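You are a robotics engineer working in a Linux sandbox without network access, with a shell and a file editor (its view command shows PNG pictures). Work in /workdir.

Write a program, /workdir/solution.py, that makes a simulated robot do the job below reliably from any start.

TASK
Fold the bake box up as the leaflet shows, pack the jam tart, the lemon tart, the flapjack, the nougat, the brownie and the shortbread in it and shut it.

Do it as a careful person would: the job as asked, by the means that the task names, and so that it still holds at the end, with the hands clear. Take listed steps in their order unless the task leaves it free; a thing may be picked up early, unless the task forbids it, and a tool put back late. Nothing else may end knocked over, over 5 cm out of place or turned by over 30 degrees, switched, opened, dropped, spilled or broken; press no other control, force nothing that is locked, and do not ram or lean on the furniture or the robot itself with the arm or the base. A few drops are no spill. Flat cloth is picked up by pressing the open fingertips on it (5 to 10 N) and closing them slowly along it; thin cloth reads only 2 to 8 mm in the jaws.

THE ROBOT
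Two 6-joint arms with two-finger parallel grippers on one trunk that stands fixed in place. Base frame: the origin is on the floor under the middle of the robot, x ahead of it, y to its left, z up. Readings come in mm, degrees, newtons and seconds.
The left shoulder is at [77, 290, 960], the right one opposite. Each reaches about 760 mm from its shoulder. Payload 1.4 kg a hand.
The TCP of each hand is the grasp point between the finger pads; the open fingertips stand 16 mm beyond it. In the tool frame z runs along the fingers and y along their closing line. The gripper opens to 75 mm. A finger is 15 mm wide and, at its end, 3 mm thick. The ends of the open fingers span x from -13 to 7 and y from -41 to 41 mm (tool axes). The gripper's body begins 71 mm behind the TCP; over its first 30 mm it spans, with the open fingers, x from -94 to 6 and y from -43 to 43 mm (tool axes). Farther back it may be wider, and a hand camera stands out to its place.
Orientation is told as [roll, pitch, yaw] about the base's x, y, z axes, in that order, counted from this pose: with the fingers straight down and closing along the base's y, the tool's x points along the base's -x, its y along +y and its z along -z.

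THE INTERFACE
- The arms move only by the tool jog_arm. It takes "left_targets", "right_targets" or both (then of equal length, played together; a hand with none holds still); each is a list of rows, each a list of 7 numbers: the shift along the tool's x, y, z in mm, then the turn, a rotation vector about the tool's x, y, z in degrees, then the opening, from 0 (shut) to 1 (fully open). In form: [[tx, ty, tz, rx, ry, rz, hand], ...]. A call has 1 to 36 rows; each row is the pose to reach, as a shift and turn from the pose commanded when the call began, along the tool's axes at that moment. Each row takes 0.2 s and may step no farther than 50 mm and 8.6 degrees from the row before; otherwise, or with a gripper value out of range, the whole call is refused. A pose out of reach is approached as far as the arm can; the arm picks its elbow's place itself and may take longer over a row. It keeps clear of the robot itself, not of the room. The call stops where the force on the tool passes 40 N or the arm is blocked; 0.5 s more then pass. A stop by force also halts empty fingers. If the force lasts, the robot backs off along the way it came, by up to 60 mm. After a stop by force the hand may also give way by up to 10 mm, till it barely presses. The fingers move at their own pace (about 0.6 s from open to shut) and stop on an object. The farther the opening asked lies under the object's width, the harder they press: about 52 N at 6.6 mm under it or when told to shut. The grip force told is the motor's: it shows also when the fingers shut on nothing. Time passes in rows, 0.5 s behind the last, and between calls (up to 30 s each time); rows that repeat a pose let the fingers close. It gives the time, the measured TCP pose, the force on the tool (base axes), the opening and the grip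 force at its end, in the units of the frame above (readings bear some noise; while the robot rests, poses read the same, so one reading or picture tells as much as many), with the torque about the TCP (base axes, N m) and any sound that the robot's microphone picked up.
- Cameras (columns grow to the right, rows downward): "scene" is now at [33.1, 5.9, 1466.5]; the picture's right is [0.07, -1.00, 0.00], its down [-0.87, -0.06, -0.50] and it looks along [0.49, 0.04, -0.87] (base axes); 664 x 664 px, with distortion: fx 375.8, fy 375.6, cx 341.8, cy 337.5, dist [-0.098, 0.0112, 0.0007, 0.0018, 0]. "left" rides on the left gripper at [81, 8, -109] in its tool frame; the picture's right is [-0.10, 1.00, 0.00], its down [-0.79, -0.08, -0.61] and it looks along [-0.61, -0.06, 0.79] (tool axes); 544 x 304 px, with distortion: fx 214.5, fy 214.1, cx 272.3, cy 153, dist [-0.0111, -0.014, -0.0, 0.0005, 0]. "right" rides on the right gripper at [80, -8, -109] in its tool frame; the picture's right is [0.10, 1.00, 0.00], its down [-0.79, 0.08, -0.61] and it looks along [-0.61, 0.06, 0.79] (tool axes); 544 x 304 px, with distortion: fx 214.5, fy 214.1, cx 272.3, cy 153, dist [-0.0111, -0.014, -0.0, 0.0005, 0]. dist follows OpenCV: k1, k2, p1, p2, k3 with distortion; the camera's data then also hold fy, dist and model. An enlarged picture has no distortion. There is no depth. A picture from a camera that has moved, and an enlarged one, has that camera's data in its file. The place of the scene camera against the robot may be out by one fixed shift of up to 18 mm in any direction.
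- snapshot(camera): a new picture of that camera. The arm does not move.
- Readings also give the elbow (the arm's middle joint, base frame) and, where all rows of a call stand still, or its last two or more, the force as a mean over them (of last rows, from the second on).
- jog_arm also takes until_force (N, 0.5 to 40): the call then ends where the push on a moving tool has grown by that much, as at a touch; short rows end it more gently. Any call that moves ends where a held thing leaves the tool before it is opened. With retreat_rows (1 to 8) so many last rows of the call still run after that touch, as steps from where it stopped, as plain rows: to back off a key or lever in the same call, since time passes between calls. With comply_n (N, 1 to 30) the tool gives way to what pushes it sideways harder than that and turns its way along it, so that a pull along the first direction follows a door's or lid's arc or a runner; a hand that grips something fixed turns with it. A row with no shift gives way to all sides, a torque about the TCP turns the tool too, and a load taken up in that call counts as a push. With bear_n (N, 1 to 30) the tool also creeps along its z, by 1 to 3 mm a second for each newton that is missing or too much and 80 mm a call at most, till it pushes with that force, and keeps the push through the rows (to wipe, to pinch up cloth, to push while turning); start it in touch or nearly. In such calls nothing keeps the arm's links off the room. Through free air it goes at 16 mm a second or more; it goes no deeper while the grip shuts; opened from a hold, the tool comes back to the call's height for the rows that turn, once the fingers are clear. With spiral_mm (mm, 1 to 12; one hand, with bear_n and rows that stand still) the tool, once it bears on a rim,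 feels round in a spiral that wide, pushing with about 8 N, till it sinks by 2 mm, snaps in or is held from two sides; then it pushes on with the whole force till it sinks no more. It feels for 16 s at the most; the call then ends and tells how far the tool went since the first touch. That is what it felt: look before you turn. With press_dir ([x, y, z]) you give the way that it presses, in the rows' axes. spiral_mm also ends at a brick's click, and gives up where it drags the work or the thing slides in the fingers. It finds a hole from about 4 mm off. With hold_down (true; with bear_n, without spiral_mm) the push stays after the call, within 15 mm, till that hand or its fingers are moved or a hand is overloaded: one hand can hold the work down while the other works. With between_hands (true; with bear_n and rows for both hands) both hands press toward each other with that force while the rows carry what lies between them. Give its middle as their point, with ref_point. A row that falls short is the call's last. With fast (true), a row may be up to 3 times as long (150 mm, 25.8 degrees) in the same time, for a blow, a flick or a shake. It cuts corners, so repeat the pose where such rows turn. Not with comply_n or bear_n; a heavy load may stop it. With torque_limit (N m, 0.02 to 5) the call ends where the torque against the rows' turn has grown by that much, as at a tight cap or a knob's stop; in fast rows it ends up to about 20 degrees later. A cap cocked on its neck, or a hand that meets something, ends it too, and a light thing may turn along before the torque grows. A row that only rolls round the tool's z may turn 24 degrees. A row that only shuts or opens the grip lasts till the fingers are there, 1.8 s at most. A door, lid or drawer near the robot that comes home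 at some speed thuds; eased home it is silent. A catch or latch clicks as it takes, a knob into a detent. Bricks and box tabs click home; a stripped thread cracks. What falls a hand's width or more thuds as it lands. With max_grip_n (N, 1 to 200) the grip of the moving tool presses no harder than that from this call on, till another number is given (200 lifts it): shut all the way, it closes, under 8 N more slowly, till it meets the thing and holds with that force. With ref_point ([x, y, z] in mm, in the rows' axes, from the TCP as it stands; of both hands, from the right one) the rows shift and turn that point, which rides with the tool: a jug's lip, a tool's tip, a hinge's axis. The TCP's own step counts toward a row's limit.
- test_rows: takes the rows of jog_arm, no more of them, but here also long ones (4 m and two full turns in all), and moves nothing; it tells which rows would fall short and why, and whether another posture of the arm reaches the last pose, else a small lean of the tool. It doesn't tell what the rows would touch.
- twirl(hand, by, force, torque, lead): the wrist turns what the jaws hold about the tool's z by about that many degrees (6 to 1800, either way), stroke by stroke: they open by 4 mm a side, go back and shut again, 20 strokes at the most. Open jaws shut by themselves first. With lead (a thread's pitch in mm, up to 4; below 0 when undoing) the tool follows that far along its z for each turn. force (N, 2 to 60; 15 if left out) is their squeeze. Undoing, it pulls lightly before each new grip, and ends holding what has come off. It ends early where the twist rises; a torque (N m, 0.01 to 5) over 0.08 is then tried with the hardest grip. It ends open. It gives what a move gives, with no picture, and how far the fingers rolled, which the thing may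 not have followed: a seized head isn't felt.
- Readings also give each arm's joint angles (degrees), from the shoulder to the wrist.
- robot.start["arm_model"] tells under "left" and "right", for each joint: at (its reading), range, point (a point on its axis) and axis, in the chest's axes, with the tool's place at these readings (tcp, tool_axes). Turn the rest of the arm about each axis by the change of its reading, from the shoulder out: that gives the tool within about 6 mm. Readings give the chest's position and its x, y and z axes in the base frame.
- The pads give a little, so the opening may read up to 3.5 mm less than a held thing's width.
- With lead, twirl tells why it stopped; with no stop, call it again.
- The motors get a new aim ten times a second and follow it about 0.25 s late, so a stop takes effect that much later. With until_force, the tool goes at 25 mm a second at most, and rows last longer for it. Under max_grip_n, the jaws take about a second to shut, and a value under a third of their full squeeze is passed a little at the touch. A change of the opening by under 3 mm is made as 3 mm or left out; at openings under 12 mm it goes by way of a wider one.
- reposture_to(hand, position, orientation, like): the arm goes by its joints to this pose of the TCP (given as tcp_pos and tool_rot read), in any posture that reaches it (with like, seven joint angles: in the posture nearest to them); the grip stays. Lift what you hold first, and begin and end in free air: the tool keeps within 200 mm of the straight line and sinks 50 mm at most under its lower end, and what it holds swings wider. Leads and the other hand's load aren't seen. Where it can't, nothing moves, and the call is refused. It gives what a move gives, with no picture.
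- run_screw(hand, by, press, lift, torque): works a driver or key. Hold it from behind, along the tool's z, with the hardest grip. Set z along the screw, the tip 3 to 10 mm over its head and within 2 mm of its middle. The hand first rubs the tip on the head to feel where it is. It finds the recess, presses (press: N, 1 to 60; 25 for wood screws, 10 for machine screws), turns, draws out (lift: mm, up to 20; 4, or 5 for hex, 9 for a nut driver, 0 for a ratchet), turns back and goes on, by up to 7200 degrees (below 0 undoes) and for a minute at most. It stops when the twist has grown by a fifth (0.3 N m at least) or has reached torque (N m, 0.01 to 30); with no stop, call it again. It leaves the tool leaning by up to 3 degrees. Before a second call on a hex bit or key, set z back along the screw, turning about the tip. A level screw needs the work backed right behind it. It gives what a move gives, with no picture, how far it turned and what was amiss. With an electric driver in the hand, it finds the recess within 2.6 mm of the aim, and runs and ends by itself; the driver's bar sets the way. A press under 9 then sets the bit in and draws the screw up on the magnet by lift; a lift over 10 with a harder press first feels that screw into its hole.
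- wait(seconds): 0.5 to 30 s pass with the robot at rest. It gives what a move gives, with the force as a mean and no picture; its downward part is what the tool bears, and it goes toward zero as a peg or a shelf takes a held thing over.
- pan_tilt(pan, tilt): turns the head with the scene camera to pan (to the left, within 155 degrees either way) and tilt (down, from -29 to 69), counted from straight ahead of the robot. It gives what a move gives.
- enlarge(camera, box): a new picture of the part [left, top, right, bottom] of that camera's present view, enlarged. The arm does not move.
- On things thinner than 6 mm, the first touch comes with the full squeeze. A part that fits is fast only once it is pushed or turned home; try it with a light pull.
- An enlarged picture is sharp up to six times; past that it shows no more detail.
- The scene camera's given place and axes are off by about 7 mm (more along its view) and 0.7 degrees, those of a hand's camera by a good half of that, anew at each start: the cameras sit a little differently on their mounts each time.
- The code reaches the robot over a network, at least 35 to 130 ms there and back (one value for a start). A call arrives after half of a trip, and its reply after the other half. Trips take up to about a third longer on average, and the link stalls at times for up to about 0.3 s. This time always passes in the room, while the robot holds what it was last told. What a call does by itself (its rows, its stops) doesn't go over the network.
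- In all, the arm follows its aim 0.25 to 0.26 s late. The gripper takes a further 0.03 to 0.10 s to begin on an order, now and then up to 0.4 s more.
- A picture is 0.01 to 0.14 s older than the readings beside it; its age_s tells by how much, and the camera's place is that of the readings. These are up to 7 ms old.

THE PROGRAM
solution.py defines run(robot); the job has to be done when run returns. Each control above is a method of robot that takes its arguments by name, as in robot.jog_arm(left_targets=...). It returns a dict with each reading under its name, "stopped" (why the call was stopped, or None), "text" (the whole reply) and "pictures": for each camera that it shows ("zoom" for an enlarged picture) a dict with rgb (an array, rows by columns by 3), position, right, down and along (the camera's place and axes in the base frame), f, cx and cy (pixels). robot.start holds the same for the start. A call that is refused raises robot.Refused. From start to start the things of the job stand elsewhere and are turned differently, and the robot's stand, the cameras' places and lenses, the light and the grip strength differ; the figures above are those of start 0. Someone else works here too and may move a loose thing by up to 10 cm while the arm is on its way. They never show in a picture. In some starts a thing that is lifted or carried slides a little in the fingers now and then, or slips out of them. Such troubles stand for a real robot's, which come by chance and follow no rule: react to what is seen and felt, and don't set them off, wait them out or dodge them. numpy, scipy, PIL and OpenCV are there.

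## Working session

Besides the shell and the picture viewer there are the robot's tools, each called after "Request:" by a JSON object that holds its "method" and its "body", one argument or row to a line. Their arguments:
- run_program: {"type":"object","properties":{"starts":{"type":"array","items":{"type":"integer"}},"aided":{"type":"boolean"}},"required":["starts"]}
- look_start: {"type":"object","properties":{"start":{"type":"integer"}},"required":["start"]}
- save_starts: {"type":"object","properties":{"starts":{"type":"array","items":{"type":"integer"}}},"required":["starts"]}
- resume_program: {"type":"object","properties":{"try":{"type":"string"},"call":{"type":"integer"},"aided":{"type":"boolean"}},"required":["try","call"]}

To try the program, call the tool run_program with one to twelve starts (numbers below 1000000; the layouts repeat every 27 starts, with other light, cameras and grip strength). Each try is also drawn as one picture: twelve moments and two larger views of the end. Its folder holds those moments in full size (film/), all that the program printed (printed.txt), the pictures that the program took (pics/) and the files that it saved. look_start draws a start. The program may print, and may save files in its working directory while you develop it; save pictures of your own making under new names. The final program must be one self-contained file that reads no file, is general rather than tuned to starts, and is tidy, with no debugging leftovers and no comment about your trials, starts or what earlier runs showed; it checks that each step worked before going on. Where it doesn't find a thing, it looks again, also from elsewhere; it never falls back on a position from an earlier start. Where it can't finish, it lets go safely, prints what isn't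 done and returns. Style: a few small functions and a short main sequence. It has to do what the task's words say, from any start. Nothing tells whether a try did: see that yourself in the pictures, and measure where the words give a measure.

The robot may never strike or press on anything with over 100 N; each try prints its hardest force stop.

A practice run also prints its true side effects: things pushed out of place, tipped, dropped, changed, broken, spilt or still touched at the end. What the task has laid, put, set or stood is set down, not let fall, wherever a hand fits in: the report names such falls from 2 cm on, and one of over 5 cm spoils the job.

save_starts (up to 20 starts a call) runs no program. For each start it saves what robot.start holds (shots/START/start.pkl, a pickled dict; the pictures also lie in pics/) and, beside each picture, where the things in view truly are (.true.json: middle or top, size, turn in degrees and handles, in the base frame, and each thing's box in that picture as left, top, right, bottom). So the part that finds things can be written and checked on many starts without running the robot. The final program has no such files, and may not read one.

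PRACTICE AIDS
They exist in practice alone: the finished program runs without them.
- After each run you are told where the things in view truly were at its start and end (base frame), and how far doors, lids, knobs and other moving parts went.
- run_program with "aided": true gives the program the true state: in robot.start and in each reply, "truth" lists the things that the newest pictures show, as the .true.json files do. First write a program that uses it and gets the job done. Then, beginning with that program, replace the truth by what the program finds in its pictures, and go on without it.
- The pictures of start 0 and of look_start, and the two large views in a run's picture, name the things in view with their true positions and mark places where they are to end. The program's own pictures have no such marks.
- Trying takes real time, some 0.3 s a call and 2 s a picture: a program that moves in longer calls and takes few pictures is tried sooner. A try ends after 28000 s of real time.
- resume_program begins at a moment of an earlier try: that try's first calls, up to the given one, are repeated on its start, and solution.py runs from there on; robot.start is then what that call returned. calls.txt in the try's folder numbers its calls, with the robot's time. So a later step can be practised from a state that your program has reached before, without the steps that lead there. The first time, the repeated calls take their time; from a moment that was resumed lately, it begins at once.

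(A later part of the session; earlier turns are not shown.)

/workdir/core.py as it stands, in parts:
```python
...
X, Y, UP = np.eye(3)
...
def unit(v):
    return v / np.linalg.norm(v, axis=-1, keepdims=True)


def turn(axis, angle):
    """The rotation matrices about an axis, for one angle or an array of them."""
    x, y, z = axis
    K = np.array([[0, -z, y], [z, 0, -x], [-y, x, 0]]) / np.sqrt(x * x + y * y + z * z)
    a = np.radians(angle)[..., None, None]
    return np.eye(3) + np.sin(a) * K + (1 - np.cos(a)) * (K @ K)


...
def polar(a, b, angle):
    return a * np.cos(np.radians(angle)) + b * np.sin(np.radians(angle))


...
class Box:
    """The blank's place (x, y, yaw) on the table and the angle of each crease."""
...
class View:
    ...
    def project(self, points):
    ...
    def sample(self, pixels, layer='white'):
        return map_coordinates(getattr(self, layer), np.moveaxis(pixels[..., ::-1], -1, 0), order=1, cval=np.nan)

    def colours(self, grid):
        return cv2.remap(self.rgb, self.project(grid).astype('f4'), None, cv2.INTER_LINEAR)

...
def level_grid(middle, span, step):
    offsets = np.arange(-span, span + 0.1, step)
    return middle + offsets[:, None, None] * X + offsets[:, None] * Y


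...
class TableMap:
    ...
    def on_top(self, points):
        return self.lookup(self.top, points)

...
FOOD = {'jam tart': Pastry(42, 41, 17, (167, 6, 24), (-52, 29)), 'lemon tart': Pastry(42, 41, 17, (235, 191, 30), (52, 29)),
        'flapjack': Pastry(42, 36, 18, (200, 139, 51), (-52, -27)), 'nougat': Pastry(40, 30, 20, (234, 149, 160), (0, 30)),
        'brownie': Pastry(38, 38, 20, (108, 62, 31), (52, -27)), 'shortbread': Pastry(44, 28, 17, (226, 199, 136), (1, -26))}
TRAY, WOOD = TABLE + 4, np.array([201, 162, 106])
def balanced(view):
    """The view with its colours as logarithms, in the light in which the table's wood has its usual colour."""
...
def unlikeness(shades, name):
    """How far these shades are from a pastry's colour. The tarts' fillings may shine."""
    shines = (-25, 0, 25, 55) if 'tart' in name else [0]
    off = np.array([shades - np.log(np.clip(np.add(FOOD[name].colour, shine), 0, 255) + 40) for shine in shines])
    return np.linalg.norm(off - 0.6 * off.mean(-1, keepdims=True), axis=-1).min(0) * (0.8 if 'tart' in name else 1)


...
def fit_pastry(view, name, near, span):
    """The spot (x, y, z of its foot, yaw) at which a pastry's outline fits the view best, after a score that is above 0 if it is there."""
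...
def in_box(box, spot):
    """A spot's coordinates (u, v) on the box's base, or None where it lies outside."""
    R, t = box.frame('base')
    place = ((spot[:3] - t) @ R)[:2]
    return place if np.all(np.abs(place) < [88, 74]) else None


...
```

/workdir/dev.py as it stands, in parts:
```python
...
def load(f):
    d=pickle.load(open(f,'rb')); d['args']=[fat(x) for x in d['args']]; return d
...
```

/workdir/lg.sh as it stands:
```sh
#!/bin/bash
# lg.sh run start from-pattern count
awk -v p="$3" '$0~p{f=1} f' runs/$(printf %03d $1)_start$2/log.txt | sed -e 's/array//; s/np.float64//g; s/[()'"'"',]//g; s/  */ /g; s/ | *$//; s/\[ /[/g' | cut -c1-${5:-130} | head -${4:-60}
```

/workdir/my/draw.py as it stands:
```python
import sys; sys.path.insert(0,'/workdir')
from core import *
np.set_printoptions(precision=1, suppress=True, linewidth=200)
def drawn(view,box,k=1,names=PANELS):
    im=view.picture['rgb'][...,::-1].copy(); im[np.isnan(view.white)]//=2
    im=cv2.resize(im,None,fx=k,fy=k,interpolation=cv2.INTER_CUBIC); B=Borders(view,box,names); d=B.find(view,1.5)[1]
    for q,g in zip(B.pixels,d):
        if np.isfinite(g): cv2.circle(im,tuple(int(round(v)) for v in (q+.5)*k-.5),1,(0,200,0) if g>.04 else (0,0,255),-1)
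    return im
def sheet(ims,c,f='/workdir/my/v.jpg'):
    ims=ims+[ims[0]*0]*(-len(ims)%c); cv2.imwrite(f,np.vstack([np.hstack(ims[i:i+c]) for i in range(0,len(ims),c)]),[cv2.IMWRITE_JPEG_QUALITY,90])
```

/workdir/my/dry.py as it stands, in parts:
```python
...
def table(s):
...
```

```bash
cd /workdir; for d in runs/079_*; do echo $d; grep -E "TROUBLE|STOP|END" $d/log.txt | cut -c1-210; done
```

```text
runs/079_start135
1868 #811 03:33 END cpu 134 {'LFE': 90, 'IW': 100, 'WT': 79, 'FW': 90, 'LS': 90, 'RFE': 90, 'LBE': 89, 'LLW': 92, 'BW': 88, 'LID': 95, 'LF': 84, 'RLW': 91, 'RBE': 89, 'RS': 90} |   
runs/079_start136
1443 #575 STOP stopped in row 17 (left hand): the held thing left the tool; the commanded pose is now the | LF 39 [380 138  -1   1] g 41.9 f 0
1860 #796 03:33 END cpu 137 {'LFE': 90, 'LS': 90, 'WT': 80, 'FW': 90, 'IW': 99, 'LBE': 89, 'BW': 88, 'LLW': 89, 'LID': 95, 'LF': 84, 'RLW': 91, 'RBE': 90, 'RFE': 90, 'RS': 90} |   
runs/079_start139
1589 #675 TROUBLE the brownie is not where it was |   
1605 #686 TROUBLE the brownie is not where it was |   
1622 #697 TROUBLE the brownie is not where it was |   
1638 #708 TROUBLE the brownie is not where it was |   
1646 #711 03:28 END cpu 124 {'IW': 100, 'WT': 80, 'LFE': 90, 'FW': 90, 'RFE': 90, 'LS': 90, 'RS': 89, 'LBE': 91, 'LLW': 85, 'LID': 0, 'BW': 22, 'LF': 54, 'RLW': 93, 'RBE': 82} |   
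runs/079_start141
1789 #785 03:32 END cpu 136 {'LS': 91, 'LBE': 90, 'LFE': 90, 'LLW': 94, 'BW': 88, 'FW': 90, 'LID': 95, 'WT': 80, 'LF': 85, 'RLW': 92, 'RBE': 90, 'RS': 90, 'IW': 99, 'RFE': 90} |   
runs/079_start142
161 #79 STOP stopped in row 18 (left hand): the held thing left the tool; the commanded pose is now the | LS 33  g 49.6 f 0
565 #251 STOP stopped in row 2 (right hand): the held thing left the tool; the commanded pose is now the | LFE 65 LS 92  g 34.2 f 1
806 #344 STOP stopped in row 17 (left hand): the held thing left the tool; the commanded pose is now the | WT 23 [413 168 -18   0] g 52.5 f 0
1036 #455 STOP stopped in row 4 (right hand): the force on the tool passed its limit at 40 N (the reading | IW 99  g 21.4 f 0
1036 #455 TROUBLE the right arm was stopped: stopped in row 4 (right hand): the force on the tool passed its limit at 40 N (the readings are from after the stop); the commanded pose is now the measured one |   
1752 #785 TROUBLE the brownie has not come along |   
1778 #804 TROUBLE the fingers do not close on the brownie |   
1807 #824 TROUBLE the fingers do not close on the brownie |   
1835 #844 TROUBLE the fingers do not close on the brownie |   
1842 #847 03:32 END cpu 140 {'LFE': 90, 'LS': 90, 'LBE': 90, 'FW': 90, 'WT': 80, 'IW': 99, 'BW': 22, 'LLW': 88, 'LF': 57, 'LID': -1, 'RLW': 91, 'RBE': 90, 'RFE': 90, 'RS': 90} |   
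runs/079_start143
908 #379 STOP stopped in row 4 (right hand): the force on the tool passed its limit at 40 N (the reading | IW 99  g 22.2 f 0
908 #379 TROUBLE the right arm was stopped: stopped in row 4 (right hand): the force on the tool passed its limit at 40 N (the readings are from after the stop); the commanded pose is now the measured one |   
1386 #584 TROUBLE the lemon tart is not where it was |   
1416 #605 STOP stopped in row 12 (right hand): the held thing left the tool; the commanded pose is now th |   g 8.6 f 0
1416 #605 TROUBLE the right arm was stopped: stopped in row 12 (right hand): the held thing left the tool; the commanded pose is now the measured one |   
1727 #773 03:30 END cpu 131 {'IW': 99, 'LFE': 90, 'WT': 80, 'FW': 90, 'LS': 90, 'RFE': 90, 'RS': 91, 'LBE': 89, 'LLW': 89, 'LID': 95, 'BW': 88, 'LF': 84, 'RLW': 90, 'RBE': 89} |   
runs/079_start145
1336 #542 STOP stopped in row 16 (left hand): the held thing left the tool; the commanded pose is now the | LF 34  g 44.0 f 0
1811 #784 03:32 END cpu 131 {'LFE': 90, 'LS': 89, 'IW': 99, 'WT': 80, 'FW': 90, 'LBE': 90, 'RFE': 90, 'LLW': 88, 'LID': 93, 'LF': 87, 'BW': 90, 'RLW': 91, 'RBE': 90, 'RS': 90} |   
runs/079_start147
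1606 #715 TROUBLE the brownie has not come along |   
1631 #734 TROUBLE the fingers do not close on the brownie |   
1648 #745 TROUBLE the brownie is not where it was |   
1662 #756 TROUBLE the brownie is not where it was |   
1669 #759 03:29 END cpu 124 {'LS': 89, 'LBE': 87, 'LFE': 90, 'LLW': 86, 'BW': 22, 'FW': 90, 'LID': -1, 'LF': 57, 'RLW': 92, 'RBE': 90, 'RS': 90, 'WT': 81, 'IW': 98, 'RFE': 90} |   
runs/079_start151
731 #297 STOP stopped in row 5 (right hand): the held thing left the tool; the commanded pose is now the | LFE 74 [392 157 -10   0] g 33.8 f 0
1943 #853 03:35 END cpu 140 {'LFE': 90, 'IW': 99, 'WT': 80, 'FW': 90, 'LS': 89, 'RFE': 90, 'LBE': 90, 'RS': 90, 'LLW': 91, 'BW': 88, 'LID': 95, 'LF': 84, 'RLW': 91, 'RBE': 89} |   
runs/079_start153
1180 #495 STOP stopped in row 24 (left hand): the held thing left the tool; the commanded pose is now the | BW -5 LLW 33  g 44.4 f 0
1710 #771 03:30 END cpu 129 {'RFE': 90, 'IW': 99, 'WT': 80, 'FW': 90, 'RS': 90, 'LFE': 90, 'RBE': 93, 'LS': 91, 'LBE': 91, 'BW': 88, 'LLW': 88, 'LID': 95, 'LF': 85, 'RLW': 90} |   
runs/079_start156
221 #100 STOP  can: row 7 (row 7: the arm would meet the robot's body; short by 15.0 mm and 6.0 degrees) | RFE -20 RS 146 RBE -20  g 34.6 f 4
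251 #114 STOP  can: row 10 (row 10: the arm would meet the robot's body; short by 8.0 mm and 2.0 degrees | RS 115  g 52.9 f 0
254 #116 STOP  can: row 8 (row 8: the arm would meet the robot's body; short by 11.0 mm and 2.0 degrees) | RS 116  g 52.9 f 0
257 #118 STOP  can: row 8 (row 8: the arm would meet the robot's body; short by 14.0 mm and 3.0 degrees) | RS 112 [282 160 -30   0] g 53.3 f 0
261 #120 STOP  can: row 8 (row 8: the arm would meet the robot's body; short by 16.0 mm and 3.0 degrees) | RS 110 [277 164 -30   0] g 53.3 f 0
264 #122 STOP  can: row 7 (row 7: the arm would meet the robot's body; short by 5.0 mm and 1.0 degrees) | RS 106 [273 167 -31   0] g 53.3 f 0
268 #124 STOP  can: row 7 (row 7: the arm would meet the robot's body; short by 3.0 mm and 1.0 degrees) |  [270 168 -31   0] g 53.3 f 0
271 #126 STOP  can: row 7 (row 7: the arm would meet the robot's body; short by 4.0 mm and 1.0 degrees) | RS 100 [267 171 -32   0] g 53.3 f 0
274 #128 STOP  can: row 7 (row 7: the arm would meet the robot's body; short by 6.0 mm and 1.0 degrees) | RS 97 [264 172 -32   0] g 53.6 f 0
278 #130 STOP  can: row 7 (row 7: the arm would meet the robot's body; short by 5.0 mm and 1.0 degrees) | RS 94 [260 175 -32   0] g 53.3 f 0
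281 #132 STOP  can: row 7 (row 7: the arm would meet the robot's body; short by 7.0 mm and 1.0 degrees) | RS 92  g 53.3 f 0
284 #134 STOP  can: row 7 (row 7: the arm would meet the robot's body; short by 7.0 mm and 1.0 degrees) | RS 90  g 53.3 f 0
288 #136 STOP  can: row 7 (row 7: the arm would meet the robot's body; short by 5.0 mm and 1.0 degrees) |  [257 177 -33   0] g 53.3 f 0
291 #138 STOP  can: row 7 (row 7: the arm would meet the robot's body; short by 4.0 mm and 1.0 degrees) | RS 88  g 53.3 f 0
294 #140 STOP  can: row 7 (row 7: the arm would meet the robot's body; short by 7.0 mm and 1.0 degrees) | RS 86  g 53.3 f 0
298 #142 STOP  can: row 7 (row 7: the arm would meet the robot's body; short by 3.0 mm and 1.0 degrees) |  [254 180 -33   0] g 53.3 f 0
301 #144 STOP  can: row 7 (row 7: the arm would meet the robot's body; short by 6.0 mm and 1.0 degrees) | RS 84  g 53.3 f 0
304 #146 STOP  can: row 7 (row 7: the arm would meet the robot's body; short by 7.0 mm and 1.0 degrees) |   g 53.3 f 0
308 #148 STOP  can: row 7 (row 7: the arm would meet the robot's body; short by 5.0 mm and 1.0 degrees) |   g 53.3 f 0
311 #150 STOP  can: row 7 (row 7: the arm would meet the robot's body; short by 4.0 mm and 1.0 degrees) |   g 52.9 f 0
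315 #152 STOP  can: row 7 (row 7: the arm would meet the robot's body; short by 3.0 mm and 1.0 degrees) |   g 52.9 f 0
318 #154 STOP  can: row 7 (row 7: the arm would meet the robot's body; short by 5.0 mm and 1.0 degrees) |   g 52.9 f 0
321 #156 STOP  can: row 7 (row 7: the arm would meet the robot's body; short by 5.0 mm and 1.0 degrees) |  [250 184 -33   0] g 52.9 f 0
325 #158 STOP  can: row 7 (row 7: the arm would meet the robot's body; short by 17.0 mm and 3.0 degrees) |   g 52.9 f 0
328 #160 STOP  can: row 7 (row 7: the arm would meet the robot's body; short by 5.0 mm and 1.0 degrees) |   g 52.9 f 0
331 #162 STOP  can: row 7 (row 7: the arm would meet the robot's body; short by 6.0 mm and 1.0 degrees) |   g 52.9 f 0
334 #164 STOP  can: row 7 (row 7: the arm would meet the robot's body; short by 7.0 mm and 2.0 degrees) |   g 52.9 f 0
337 #166 STOP  can: row 7 (row 7: the arm would meet the robot's body; short by 6.0 mm and 1.0 degrees) |   g 52.9 f 0
340 #168 STOP  can: row 7 (row 7: the arm would meet the robot's body; short by 4.0 mm and 1.0 degrees) |   g 52.9 f 0
343 #170 STOP  can: row 6 (row 6: the arm would meet the robot's body; short by 6.0 mm and 1.0 degrees) |   g 52.9 f 0
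345 #172 STOP  can: row 7 (row 7: the arm would meet the robot's body; short by 6.0 mm and 1.0 degrees) |   g 52.9 f 0
348 #174 STOP  can: row 7 (row 7: the arm would meet the robot's body; short by 6.0 mm and 1.0 degrees) |   g 52.9 f 0
351 #176 STOP  can: row 6 (row 6: the arm would meet the robot's body; short by 5.0 mm and 1.0 degrees) |   g 52.9 f 0
354 #178 STOP  can: row 7 (row 7: the arm would meet the robot's body; short by 4.0 mm and 1.0 degrees) |   g 52.9 f 0
357 #180 STOP  can: row 7 (row 7: the arm would meet the robot's body; short by 18.0 mm and 3.0 degrees) |   g 52.9 f 0
360 #182 STOP  can: row 7 (row 7: the arm would meet the robot's body; short by 4.0 mm and 1.0 degrees) |   g 52.9 f 0
363 #184 STOP  can: row 7 (row 7: the arm would meet the robot's body; short by 16.0 mm and 3.0 degrees) |   g 52.9 f 0
366 #186 STOP  can: row 7 (row 7: the arm would meet the robot's body; short by 17.0 mm and 3.0 degrees) |   g 52.9 f 0
369 #188 STOP  can: row 7 (row 7: the arm would meet the robot's body; short by 15.0 mm and 3.0 degrees) |   g 52.9 f 0
372 #190 STOP  can: row 7 (row 7: the arm would meet the robot's body; short by 6.0 mm and 1.0 degrees) |   g 52.9 f 0
375 #192 STOP  can: row 7 (row 7: the arm would meet the robot's body; short by 5.0 mm and 1.0 degrees) |   g 52.6 f 0
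378 #194 STOP  can: row 7 (row 7: the arm would meet the robot's body; short by 3.0 mm and 1.0 degrees) |   g 52.6 f 0
380 #196 STOP  can: row 7 (row 7: the arm would meet the robot's body; short by 5.0 mm and 1.0 degrees) |   g 52.9 f 0
383 #198 STOP  can: row 7 (row 7: the arm would meet the robot's body; short by 7.0 mm and 1.0 degrees) |   g 52.9 f 0
386 #200 STOP  can: row 7 (row 7: the arm would meet the robot's body; short by 6.0 mm and 1.0 degrees) |   g 52.6 f 0
389 #202 STOP  can: row 7 (row 7: the arm would meet the robot's body; short by 5.0 mm and 1.0 degrees) |   g 52.9 f 0
392 #204 STOP  can: row 7 (row 7: the arm would meet the robot's body; short by 4.0 mm and 1.0 degrees) |   g 52.6 f 0
395 #206 STOP  can: row 7 (row 7: the arm would meet the robot's body; short by 8.0 mm and 2.0 degrees) |   g 52.9 f 0
398 #208 STOP  can: row 7 (row 7: the arm would meet the robot's body; short by 4.0 mm and 1.0 degrees) |   g 52.9 f 0
400 #210 STOP  can: row 7 (row 7: the arm would meet the robot's body; short by 8.0 mm and 2.0 degrees) |   g 52.9 f 0
403 #212 STOP  can: row 7 (row 7: the arm would meet the robot's body; short by 8.0 mm and 2.0 degrees) |  [250 187 -34   0] g 52.9 f 0
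406 #214 STOP  can: row 7 (row 7: the arm would meet the robot's body; short by 6.0 mm and 1.0 degrees) |   g 52.9 f 0
409 #216 STOP  can: row 6 (row 6: the arm would meet the robot's body; short by 5.0 mm and 1.0 degrees) |   g 52.9 f 0
412 #218 STOP  can: row 7 (row 7: the arm would meet the robot's body; short by 6.0 mm and 1.0 degrees) |   g 52.9 f 0
414 #220 STOP  can: row 6 (row 6: the arm would meet the robot's body; short by 4.0 mm and 1.0 degrees) |   g 52.9 f 0
417 #222 STOP  can: row 6 (row 6: the arm would meet the robot's body; short by 4.0 mm and 1.0 degrees) |   g 52.9 f 0
420 #224 STOP  can: row 6 (row 6: the arm would meet the robot's body; short by 4.0 mm and 1.0 degrees) |   g 52.9 f 0
423 #226 STOP  can: row 7 (row 7: the arm would meet the robot's body; short by 4.0 mm and 1.0 degrees) |   g 52.6 f 0
426 #228 STOP  can: row 7 (row 7: the arm would meet the robot's body; short by 3.0 mm and 1.0 degrees) |   g 52.9 f 0
428 #230 STOP  can: row 6 (row 6: the arm would meet the robot's body; short by 4.0 mm and 1.0 degrees) |   g 52.9 f 0
431 #232 STOP  can: row 6 (row 6: the arm would meet the robot's body; short by 3.0 mm and 1.0 degrees) |   g 52.6 f 0
434 #234 STOP  can: row 7 (row 7: the arm would meet the robot's body; short by 15.0 mm and 3.0 degrees) |   g 52.9 f 0
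437 #236 STOP  can: row 7 (row 7: the arm would meet the robot's body; short by 15.0 mm and 3.0 degrees) |   g 52.6 f 0
440 #238 STOP  can: row 7 (row 7: the arm would meet the robot's body; short by 15.0 mm and 3.0 degrees) |   g 52.6 f 0
443 #240 STOP  can: row 7 (row 7: the arm would meet the robot's body; short by 15.0 mm and 3.0 degrees) |   g 52.6 f 0
445 #242 STOP  can: row 6 (row 6: the arm would meet the robot's body; short by 3.0 mm and 1.0 degrees) |   g 52.6 f 0
448 #244 STOP  can: row 7 (row 7: the arm would meet the robot's body; short by 15.0 mm and 3.0 degrees) |  [247 188 -35   0] g 52.6 f 0
451 #246 STOP  can: row 7 (row 7: the arm would meet the robot's body; short by 17.0 mm and 3.0 degrees) |   g 52.6 f 0
454 #248 STOP  can: row 7 (row 7: the arm would meet the robot's body; short by 15.0 mm and 3.0 degrees) |   g 52.6 f 0
457 #250 STOP  can: row 7 (row 7: the arm would meet the robot's body; short by 16.0 mm and 3.0 degrees) |   g 52.6 f 0
460 #252 STOP  can: row 7 (row 7: the arm would meet the robot's body; short by 4.0 mm and 1.0 degrees) |   g 52.6 f 0
462 #254 STOP  can: row 6 (row 6: the arm would meet the robot's body; short by 4.0 mm and 1.0 degrees) |   g 52.6 f 0
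465 #256 STOP  can: row 6 (row 6: the arm would meet the robot's body; short by 4.0 mm and 1.0 degrees) |   g 52.6 f 0
468 #258 STOP  can: row 7 (row 7: the arm would meet the robot's body; short by 16.0 mm and 3.0 degrees) |   g 52.6 f 0
471 #260 STOP  can: row 7 (row 7: the arm would meet the robot's body; short by 16.0 mm and 3.0 degrees) |   g 52.6 f 0
474 #262 STOP  can: row 7 (row 7: the arm would meet the robot's body; short by 13.0 mm and 3.0 degrees) |   g 52.6 f 0
476 #264 STOP  can: row 7 (row 7: the arm would meet the robot's body; short by 15.0 mm and 3.0 degrees) |   g 52.6 f 0
479 #266 STOP  can: row 7 (row 7: the arm would meet the robot's body; short by 16.0 mm and 3.0 degrees) |   g 52.6 f 0
482 #268 STOP  can: row 7 (row 7: the arm would meet the robot's body; short by 16.0 mm and 3.0 degrees) |   g 52.6 f 0
485 #270 STOP  can: row 7 (row 7: the arm would meet the robot's body; short by 14.0 mm and 3.0 degrees) |   g 52.6 f 0
488 #272 STOP  can: row 7 (row 7: the arm would meet the robot's body; short by 15.0 mm and 3.0 degrees) |   g 52.6 f 0
491 #274 STOP  can: row 7 (row 7: the arm would meet the robot's body; short by 16.0 mm and 3.0 degrees) |   g 52.6 f 0
494 #276 STOP  can: row 7 (row 7: the arm would meet the robot's body; short by 5.0 mm and 1.0 degrees) |  [246 191 -35   0] g 52.6 f 0
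496 #278 STOP  can: row 7 (row 7: the arm would meet the robot's body; short by 17.0 mm and 3.0 degrees) |   g 52.6 f 0
499 #280 STOP  can: row 7 (row 7: the arm would meet the robot's body; short by 17.0 mm and 3.0 degrees) |   g 52.6 f 0
502 #282 STOP  can: row 7 (row 7: the arm would meet the robot's body; short by 14.0 mm and 3.0 degrees) |   g 52.6 f 0
505 #284 STOP  can: row 7 (row 7: the arm would meet the robot's body; short by 16.0 mm and 3.0 degrees) |   g 52.6 f 0
508 #286 STOP  can: row 7 (row 7: the arm would meet the robot's body; short by 13.0 mm and 3.0 degrees) |   g 52.6 f 0
511 #288 STOP  can: row 7 (row 7: the arm would meet the robot's body; short by 15.0 mm and 3.0 degrees) |   g 52.6 f 0
514 #290 STOP  can: row 7 (row 7: the arm would meet the robot's body; short by 16.0 mm and 3.0 degrees) |   g 52.6 f 0
516 #292 STOP  can: row 7 (row 7: the arm would meet the robot's body; short by 4.0 mm and 1.0 degrees) |   g 52.6 f 0
519 #294 STOP  can: row 7 (row 7: the arm would meet the robot's body; short by 14.0 mm and 3.0 degrees) |   g 52.6 f 0
522 #296 STOP  can: row 7 (row 7: the arm would meet the robot's body; short by 14.0 mm and 3.0 degrees) |   g 52.6 f 0
525 #298 STOP  can: row 7 (row 7: the arm would meet the robot's body; short by 14.0 mm and 3.0 degrees) |   g 52.6 f 0
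528 #300 STOP  can: row 7 (row 7: the arm would meet the robot's body; short by 14.0 mm and 3.0 degrees) |   g 52.6 f 0
531 #302 STOP  can: row 7 (row 7: the arm would meet the robot's body; short by 16.0 mm and 3.0 degrees) |   g 52.6 f 0
534 #304 STOP  can: row 7 (row 7: the arm would meet the robot's body; short by 15.0 mm and 3.0 degrees) |   g 52.6 f 0
536 #306 STOP  can: row 7 (row 7: the arm would meet the robot's body; short by 15.0 mm and 3.0 degrees) |   g 52.6 f 0
539 #308 STOP  can: row 7 (row 7: the arm would meet the robot's body; short by 14.0 mm and 3.0 degrees) |   g 52.6 f 0
542 #310 STOP  can: row 7 (row 7: the arm would meet the robot's body; short by 10.0 mm and 2.0 degrees) |   g 52.6 f 0
545 #312 STOP  can: row 7 (row 7: the arm would meet the robot's body; short by 15.0 mm and 3.0 degrees) |   g 52.6 f 0
548 #314 STOP  can: row 7 (row 7: the arm would meet the robot's body; short by 15.0 mm and 3.0 degrees) |   g 52.6 f 0
551 #316 STOP  can: row 7 (row 7: the arm would meet the robot's body; short by 16.0 mm and 3.0 degrees) |   g 52.6 f 0
554 #318 STOP  can: row 7 (row 7: the arm would meet the robot's body; short by 15.0 mm and 3.0 degrees) |   g 52.6 f 0
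556 #320 STOP  can: row 7 (row 7: the arm would meet the robot's body; short by 15.0 mm and 3.0 degrees) |   g 52.6 f 0
559 #322 STOP  can: row 7 (row 7: the arm would meet the robot's body; short by 15.0 mm and 3.0 degrees) |   g 52.6 f 0
562 #324 STOP  can: row 6 (row 6: the arm would meet the robot's body; short by 3.0 mm and 1.0 degrees) |   g 52.6 f 0
565 #326 STOP  can: row 7 (row 7: the arm would meet the robot's body; short by 15.0 mm and 3.0 degrees) |   g 52.6 f 0
568 #328 STOP  can: row 7 (row 7: the arm would meet the robot's body; short by 14.0 mm and 3.0 degrees) |   g 52.6 f 0
570 #330 STOP  can: row 7 (row 7: the arm would meet the robot's body; short by 12.0 mm and 3.0 degrees) |   g 52.6 f 0
573 #332 STOP  can: row 7 (row 7: the arm would meet the robot's body; short by 13.0 mm and 3.0 degrees) |   g 52.6 f 0
576 #334 STOP  can: row 7 (row 7: the arm would meet the robot's body; short by 16.0 mm and 3.0 degrees) |   g 52.6 f 0
579 #336 STOP  can: row 7 (row 7: the arm would meet the robot's body; short by 14.0 mm and 3.0 degrees) |   g 52.6 f 0
582 #338 STOP  can: row 7 (row 7: the arm would meet the robot's body; short by 14.0 mm and 3.0 degrees) | RS 82  g 52.6 f 0
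584 #340 STOP  can: row 7 (row 7: the arm would meet the robot's body; short by 14.0 mm and 3.0 degrees) |   g 52.6 f 0
587 #342 STOP  can: row 7 (row 7: the arm would meet the robot's body; short by 14.0 mm and 3.0 degrees) |   g 52.6 f 0
590 #344 STOP  can: row 7 (row 7: the arm would meet the robot's body; short by 14.0 mm and 3.0 degrees) |   g 52.9 f 0
593 #346 STOP  can: row 7 (row 7: the arm would meet the robot's body; short by 14.0 mm and 3.0 degrees) |   g 52.6 f 0
596 #348 STOP  can: row 7 (row 7: the arm would meet the robot's body; short by 14.0 mm and 3.0 degrees) |  [243 193 -36   0] g 52.9 f 0
599 #350 STOP  can: row 7 (row 7: the arm would meet the robot's body; short by 14.0 mm and 3.0 degrees) |   g 52.9 f 0
601 #352 STOP  can: row 6 (row 6: the arm would meet the robot's body; short by 3.0 mm and 1.0 degrees) | RS 84  g 52.9 f 0
604 #354 STOP  can: row 7 (row 7: the arm would meet the robot's body; short by 16.0 mm and 3.0 degrees) |   g 52.6 f 0
607 #356 STOP stopped in row 9 (left hand): the force on the tool passed its limit at 50 N (the readings |   g 52.6 f 0
607 #356 TROUBLE the left arm was stopped: stopped in row 9 (left hand): the force on the tool passed its limit at 50 N (the readings are from after the stop); the commanded pose is now the measured one |   
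690 #392 STOP stopped in row 4 (left hand): the force on the tool passed its limit at 40 N (the readings |  [371 172 -16   0] g 62.6 f 0
690 #392 TROUBLE the left arm was stopped: stopped in row 4 (left hand): the force on the tool passed its limit at 40 N (the readings are from after the stop); the commanded pose is now the measured one |   
791 #438 STOP stopped in row 15 (left hand): the held thing left the tool; the commanded pose is now the | LS 95 [400 186  46   0] g 23.8 f 2
2383 #1144 03:43 END cpu 157 {'WT': 81, 'FW': 90, 'IW': 98, 'RFE': 90, 'RS': 90, 'LFE': 90, 'LS': 90, 'LLW': 89, 'LBE': 90, 'LF': 86, 'LID': 94, 'BW': 89, 'RLW': 95, 'RBE': 90} |   
runs/079_start160
1233 #501 STOP stopped in row 1 (right hand): the held thing left the tool; the commanded pose is now the | FW 88 WT 86 IW 60 LFE 90 LS 90  g 34.9 f 0
2131 #915 03:38 END cpu 158 {'FW': 90, 'WT': 80, 'IW': 98, 'LFE': 90, 'RFE': 90, 'LS': 90, 'RS': 90, 'LBE': 90, 'LLW': 91, 'BW': 88, 'LID': 94, 'LF': 86, 'RLW': 91, 'RBE': 90} |   
```

```bash
cd /workdir && ./lg.sh 79 139 "pack ('flap" 32 170; ./lg.sh 79 142 "pack ('brow" 24 170;  ./lg.sh 79 147 "pack ('brow" 20 170; ./lg.sh 79 145 "pack ('short" 9 170
```

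```text
awk: cmd. line:1: (FILENAME=runs/079_start139/log.txt FNR=1) fatal: invalid regexp: unbalanced (: /pack ('flap/
awk: cmd. line:1: (FILENAME=runs/079_start142/log.txt FNR=1) fatal: invalid regexp: unbalanced (: /pack ('brow/
awk: cmd. line:1: (FILENAME=runs/079_start147/log.txt FNR=1) fatal: invalid regexp: unbalanced (: /pack ('brow/
awk: cmd. line:1: (FILENAME=runs/079_start145/log.txt FNR=1) fatal: invalid regexp: unbalanced (: /pack ('short/
```

```bash
cd /workdir/my && cat gj.py; python3 gj.py 79 | cut -c1-200 | head -40; ls *.py | tr '\n' ' '
```

```text
import pickle,glob,sys,re,numpy as np
def trace(f):
    f=open(f,'rb')
    while True:
        try: yield pickle.load(f)
        except EOFError: return
for d in sorted(glob.glob('../runs/%03d_*'%int(sys.argv[1]))):
    T={n:(name,r,f) for n,name,r,a,b,f in trace(d+'/trace.bin')}
    for m in re.finditer(r'#(\d+) +took (\w+(?: tart)?) \S+ \S+ (\S+) .* g (\S+)',open(d+'/log.txt').read()):
        n=int(m[1]); size=float(m[3])+float(m[4]); h=min(('left','right'),key=lambda h:T[n][1][h+'_finger_gap'])
        row=[]
        for k in range(n-3,n+9):
            r=T[k][1]
            if h+'_finger_gap' not in r or T[k][0]=='enlarge': continue
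            c=size-r[h+'_finger_gap']
            if k>n and c<0: break
            row.append((c,'%.1f/%.0f@%.0f%s'%(c,r[h+'_finger_force'],r[h+'_tcp_pos'][2]-T[n][1][h+'_tcp_pos'][2],'(%.1fs)'%(r['time_s']-T[k-1][1]['time_s']) if k==n-1 else '')))
        cs=[c for c,_ in row[3:]]
        if len(sys.argv)>2 or np.ptp(cs)>1 or max(cs)>7.2: print(d.split('start')[1],m[2][:2],' '.join(s for _,s in row))
135 no 0.2/1@-0 0.0/1@-0 0.7/2@0(1.0s) 2.4/11@0 5.3/6@68 5.5/6@50 5.5/6@30 5.5/5@14
142 br -0.7/0@-1 -0.7/0@0 38.0/19@0(2.9s) 38.0/19@0 38.0/19@0 22.0/0@-1
142 br 0.6/0@-1 0.6/0@-2 38.0/44@0(2.7s) 38.0/44@0 38.0/44@0 22.0/0@0
142 br 0.2/0@0 0.2/0@-0 38.0/36@1(2.8s) 38.0/36@0 38.0/36@0 22.0/0@-4
143 le -0.2/0@-0 -0.2/0@-1 3.4/2@0(1.0s) 3.4/3@0 33.4/0@69 42.0/39@68 26.0/0@68 26.0/0@68
145 ja -1.5/0@0 -1.5/0@0 3.9/1@0(1.2s) 8.0/6@0 8.0/6@72 8.0/6@68 8.0/6@51 8.0/6@28 8.0/6@13
145 sh -0.2/0@-0 -0.2/1@-0 8.4/8@-0(1.9s) 12.2/16@0 12.5/6@69 12.5/6@54 12.5/7@28 12.5/6@15 2.6/0@61
147 br -2.0/0@4 0.9/0@0 38.0/0@0(2.8s) 38.0/0@0 38.0/0@0 22.0/0@-1
cal1.py cal2.py cal3.py cl.py dev_v5.py draw.py dry.py e1.py e2.py ed.py ex.py exp_fold.py exp_roll.py exp_shut.py f1.py f2.py f3.py f4.py f5.py f6.py feas.py gj.py kin.py l20.py l21.py lay.py mt.py ns.py ov.py pk.py pk2.py pk3.py pk4.py pk5.py pk6.py pk7.py rect.py rf.py rl.py sv.py t1.py t10.py t11.py t12.py t13.py t14.py t15.py t16.py t17.py t18.py t19.py t2.py t3.py t4.py t5.py t6.py t7.py t8.py t9.py tips.py top.py tr.py u1.py u2.py u3.py u4.py u5.py u6.py u7.py u8.py u9.py w1.py w2.py w3.py w4.py wt.py wt2.py 
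```

```bash
cd /workdir && ./lg.sh 79 139 "pack ..nougat" 20 170; ./lg.sh 79 142 "pack ..brow" 24 170;  ./lg.sh 79 147 "pack ..brow" 20 170; ./lg.sh 79 145 "pack ..short" 9 170; cat my/f6.py | head -30
```

```text
1546 #650 03:27 == pack nougat
1546 #651 food55 sh[5 2 1] no[6 1 -1] br[85 -11 78]
1546 #651 picks [22 right]
1546 #651 plan 25 right 0 15 None
1554 #654 food56 no[7 2 4]
1558 #657 felt -1.0
1565 #663 took nougat 270 15 6.4 | g 33.6 f 5
1572 #668 put | g 33.6 f 6
1582 #671 food57 sh[5 2 1] no[-1 1 -4] br[58 57 -82]
1582 #671 03:28 == pack brownie
1582 #672 food58 sh[5 0 1] br[62 58 78]
1582 #672 picks [17 left 22 right]
1582 #672 plan 22 right 0 15 None
1589 #675 food59 br[43 78 -77]
1589 #675 TROUBLE the brownie is not where it was
1598 #682 s60 0.82 [2 0 0]
1598 #682 03:28 == pack brownie
1598 #683 food61 sh[5 2 1] br[62 58 78]
1598 #683 picks [17 left 22 right]
1598 #683 plan 22 right 0 15 None
1718 #764 03:30 == pack brownie
1718 #765 food65 sh[-2 1 -1] br[-3 1 1]
1718 #765 picks [-6 left 19 right]
1718 #765 plan 20 right 0 25 None
1726 #768 food66 br[-5 -1 1]
1730 #771 felt 1.3
1735 #777 took brownie 180 25 3.4 | g 34.6 f 2
1742 #782 put | g 34.6 f 3
1752 #785 food67 sh[-2 1 -1] br[201 -117 15]
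1752 #785 TROUBLE the brownie has not come along
1755 #791 s68 0.81 [0 2 0]
1755 #791 03:31 == pack brownie
1755 #792 food69 sh[-3 0 -1] br[201 -117 15]
1755 #792 picks [14 right]
1755 #792 plan 14 right 0 35 None
1764 #795 food70 br[199 -120 -10]
1769 #798 felt 14.0
1778 #804 took brownie 270 35 38.0 | g 0.0 f 19
1778 #804 TROUBLE the fingers do not close on the brownie
1787 #811 s71 0.81 [0 2 0]
1787 #811 03:31 == pack brownie
1787 #812 food72 sh[-2 0 -1] br[199 -117 15]
1787 #812 picks [15 right]
1787 #812 plan 16 right 0 35 None
1572 #694 03:27 == pack brownie
1572 #695 food59 sh[-7 2 -3] br[-9 3 -1]
1572 #695 picks [22 right]
1572 #695 plan 22 right 0 15 None
1578 #698 food60 br[-11 -4 -1]
1582 #701 felt -1.4
1588 #707 took brownie 270 15 0.6 | g 37.4 f 3
1597 #712 put | g 37.4 f 2
1606 #715 food61 sh[-6 3 -3] br[-3 -208 48]
1606 #715 TROUBLE the brownie has not come along
1610 #721 s62 0.82 [-1 1 0]
1610 #721 03:28 == pack brownie
1610 #722 food63 sh[-6 3 -3] br[-2 -208 63]
1610 #722 picks [17 left 22 right]
1610 #722 plan 22 right 0 15 None
1619 #725 food64 br[-2 -214 58]
1622 #728 felt 2.0
1631 #734 took brownie 180 15 38.0 | g 0.0 f 0
1631 #734 TROUBLE the fingers do not close on the brownie
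1641 #741 s65 0.82 [-1 1 0]
1666 #710 03:29 == pack shortbread
1666 #711 food64 sh[0 2 4]
1666 #711 picks [3 left 20 right]
1666 #711 plan 25 right 90 5 None
1672 #714 food65 sh[-6 -1 4]
1675 #717 felt 0.4
1682 #723 took shortbread 270 5 12.2 | g 31.8 f 16
1689 #728 put | g 31.5 f 6
1698 #731 food66 sh[10 1 -1]
from draw import *
from dev import load
ims=[]
for f in ['28/002','60/002']:
    d=load('/workdir/runs/067_start%s_align.pkl'%f); (v,),blank=d['args'][:2]
    a=drawn(v,blank); w=np.repeat(np.clip((np.nan_to_num(v.white)-.2)*400,0,255).astype('u1')[...,None],3,2)
    ims+=[cv2.resize(a,(544,307)),cv2.resize(w,(544,307))]
sheet(ims,2)
```

```bash
cd /workdir/my && cat draw.py | head -30; cat > fv.py <<'E'
from draw import *
from dev import load
import sys
ims=[]
for a in sys.argv[2:]:
    r,s,n=map(int,a.split(':')); d=load('/workdir/runs/%03d_start%d/%03d_food.pkl'%(r,s,n)); v,found=d['args'][:2]
    im=v.picture['rgb'].copy()
    for k,x in found.items(): p=tuple(v.project(x[:3]+18*UP).astype(int).tolist()); cv2.circle(im,p,4,(0,255,0),1); cv2.putText(im,k[:2],p,0,.5,(0,255,0))
    if 'brownie' in d['food']: cv2.circle(im,tuple(v.project(d['food']['brownie'][:3]).astype(int).tolist()),14,(0,0,255),1)
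    ims.append(cv2.resize(im,(600,int(600*im.shape[0]/im.shape[1]))))
H=max(i.shape[0] for i in ims); sheet([np.pad(i,((0,H-i.shape[0]),(0,0),(0,0))) for i in ims],int(sys.argv[1]))
E
python3 fv.py 3 79:139:58 79:142:67 79:147:61 79:139:59 79:142:70 79:147:64
```

```text
import sys; sys.path.insert(0,'/workdir')
from core import *
np.set_printoptions(precision=1, suppress=True, linewidth=200)
def drawn(view,box,k=1,names=PANELS):
    im=view.picture['rgb'][...,::-1].copy(); im[np.isnan(view.white)]//=2
    im=cv2.resize(im,None,fx=k,fy=k,interpolation=cv2.INTER_CUBIC); B=Borders(view,box,names); d=B.find(view,1.5)[1]
    for q,g in zip(B.pixels,d):
        if np.isfinite(g): cv2.circle(im,tuple(int(round(v)) for v in (q+.5)*k-.5),1,(0,200,0) if g>.04 else (0,0,255),-1)
    return im
def sheet(ims,c,f='/workdir/my/v.jpg'):
    ims=ims+[ims[0]*0]*(-len(ims)%c); cv2.imwrite(f,np.vstack([np.hstack(ims[i:i+c]) for i in range(0,len(ims),c)]),[cv2.IMWRITE_JPEG_QUALITY,90])
```

View /workdir/my/v.jpg

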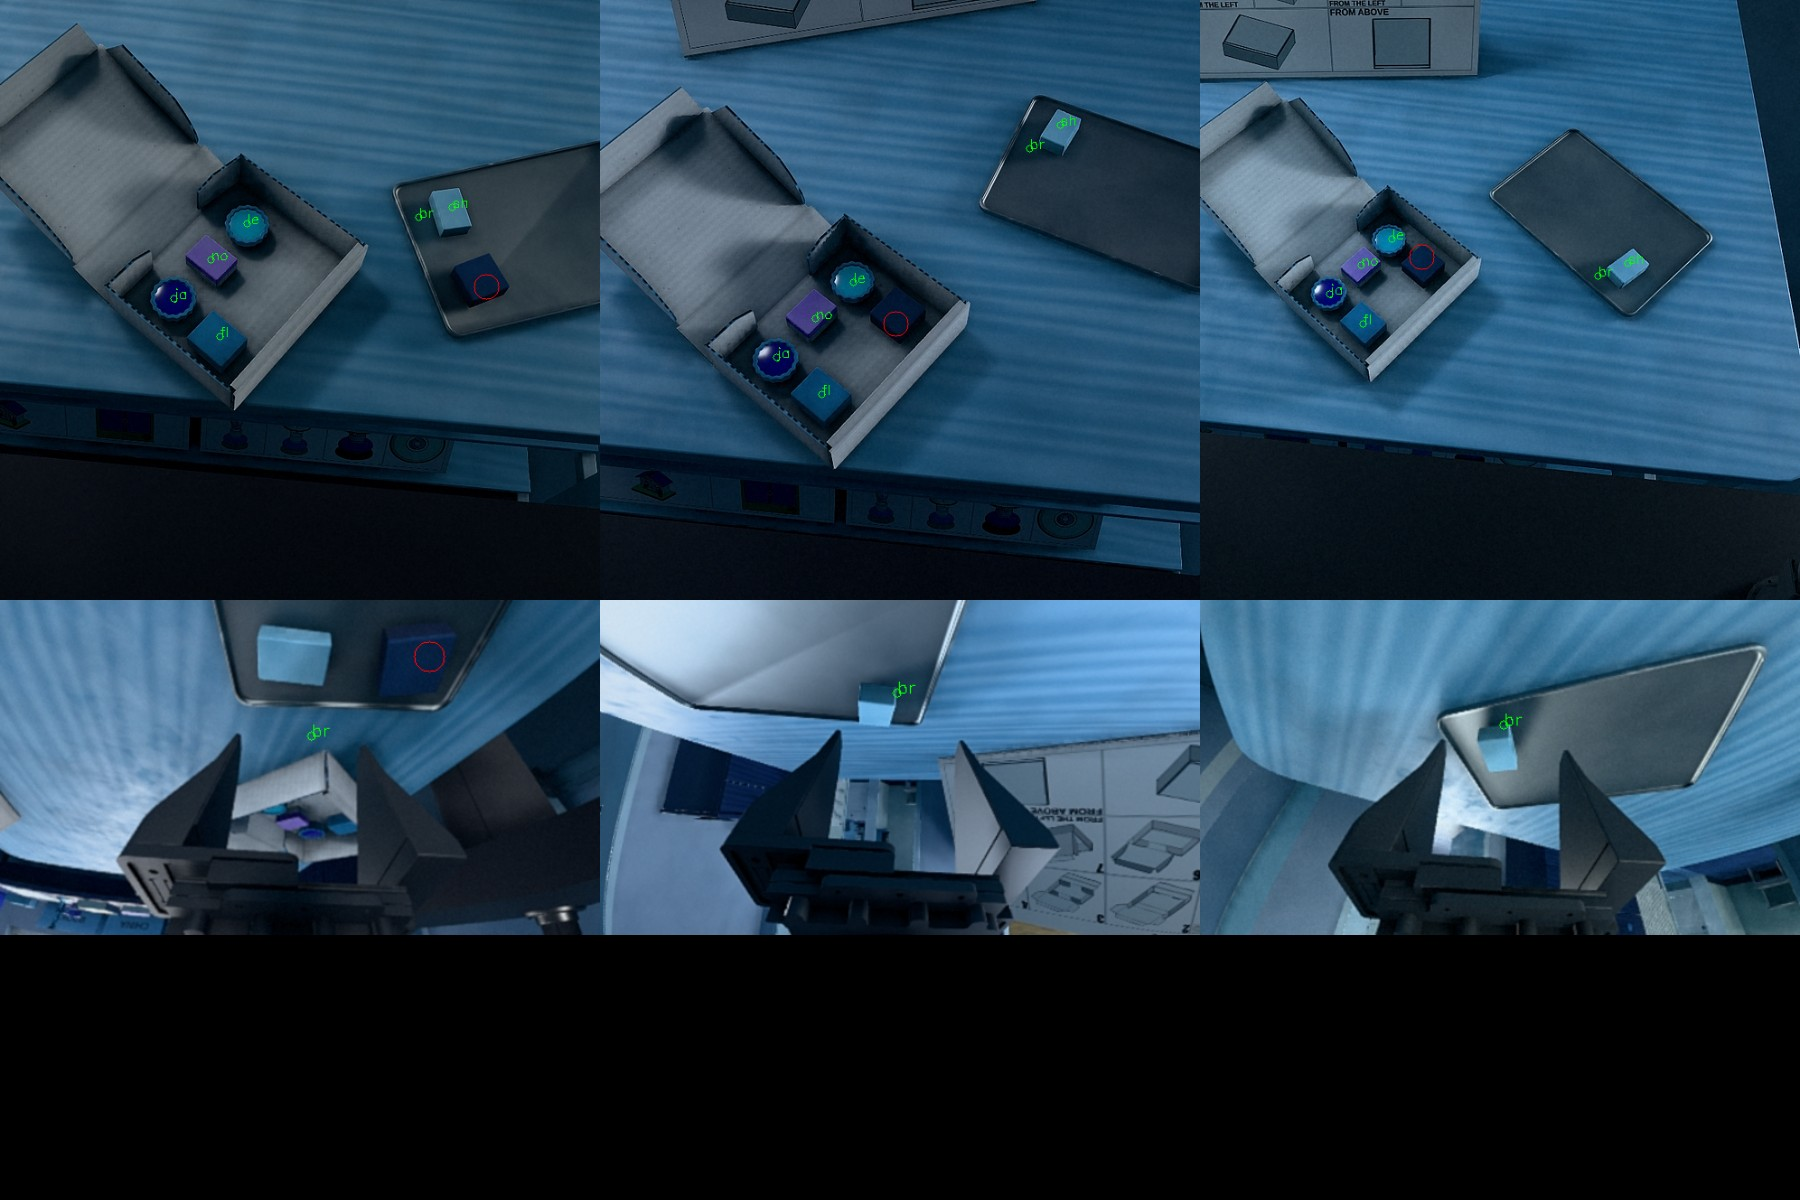

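```bash
cd /workdir/my && nproc; cat > fb.py <<'E'
import os; os.environ['OMP_NUM_THREADS']=os.environ['OPENBLAS_NUM_THREADS']='1'
from draw import *
from dev import load
import glob,pickle,sys
from multiprocessing import Pool
def off_of(f):
    return pickle.load(open(sorted(glob.glob(os.path.dirname(f)+'/0*.state'))[0],'rb'))['off']
def feats(view,name,spot):
    L,W,H=FOOD[name][:3]; out=[]
    for k in (.2,.3,.38):
        g=level_grid(0,1,.4).reshape(-1,3)
        if 'tart' in name: g=g[np.linalg.norm(g,axis=1)<1.1]*.85
        u=unlikeness(view.colours(spot[:3]+H*UP+(g*[k*L,k*W,0])@turn(UP,spot[3]).T[None]),name)
        out+=[u.mean(),np.percentile(u,85)]
    c=view.colours(spot[:3]+H*UP+(g*[.3*L,.3*W,0])@turn(UP,spot[3]).T[None])[0]
    return out+[*c.mean(0),np.linalg.norm(c.std(0))]
def one(f):
    d=load(f)
    if not isinstance(d['args'][2],dict): return []
    view,found,before=d['args']; off=off_of(f); table=pickle.load(open(os.path.dirname(f)+'/fixed.state','rb'))['table']
    view, grid = balanced(view), level_grid((450, 0, TRAY + 18), 450, 3); shades = view.colours(grid); rows=[]
    smooth = cv2.blur(shades, (5, 5)) + 0 * view.sample(view.project(grid))[..., None]
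    steps = [np.roll(smooth, np.rint(11 * polar(X, Y, angle)[:2]).astype(int), (0, 1)) for angle in range(0, 360, 15)] - smooth
    apart = np.nan_to_num(np.sort(np.sum(steps * unit(np.nansum(steps, 0) + 1e-6), -1), 0)[[3, 13]].min(0), nan=-1)
    box=Box(d['true'][:3])
    for name in FOOD:
        scores = np.minimum(2 * apart, 0.35 + 0.1 * apart) - cv2.blur(unlikeness(shades, name), (7, 7)) - 9 * (table.on_top(grid[..., :2]) < 0)
        t=d['food'][name]
        for i in range(4):
            near = grid.reshape(-1, 3)[scores.argmax()]; s0=scores.max()
            scores[np.linalg.norm(grid - near, axis=2) < 30] = -9
            score, spot = fit_pastry(view, name, near, 12)
            dist={n:np.linalg.norm(spot[:2]-x[:2]-off[:2]) for n,x in d['food'].items()}
            rows.append(dict(f=f,name=name,rank=i,s0=s0,score=score,spot=spot,dist=dist,inbox=in_box(box,t) is not None,spot_in=in_box(box,spot-np.r_[off[:2],0,0]) is not None,feats=feats(view,name,spot)))
    return rows
if __name__=='__main__':
    fs=sorted(f for r in (71,73,76,79) for f in glob.glob('/workdir/runs/%03d_*/*_food.pkl'%r))
    fs=[f for f in fs if os.path.getsize(f)>7e5]
    keepers=[f for f in fs if not os.path.exists(f[:-12]+'%03d_food.pkl'%(int(f[-12:-9])-1)) or f[:-12]+'%03d_food.pkl'%(int(f[-12:-9])-1) not in fs]
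    print(len(fs),len(keepers))
    pickle.dump(sum(Pool(2).map(one,keepers[::2]+[f for f in keepers[1::2] if '079' in f]),[]),open('fb.pkl','wb'))
E
time timeout 550 python3 fb.py
```

```text
2
503 347
real	1m40.311s
user	3m5.591s
sys	0m2.626s
```

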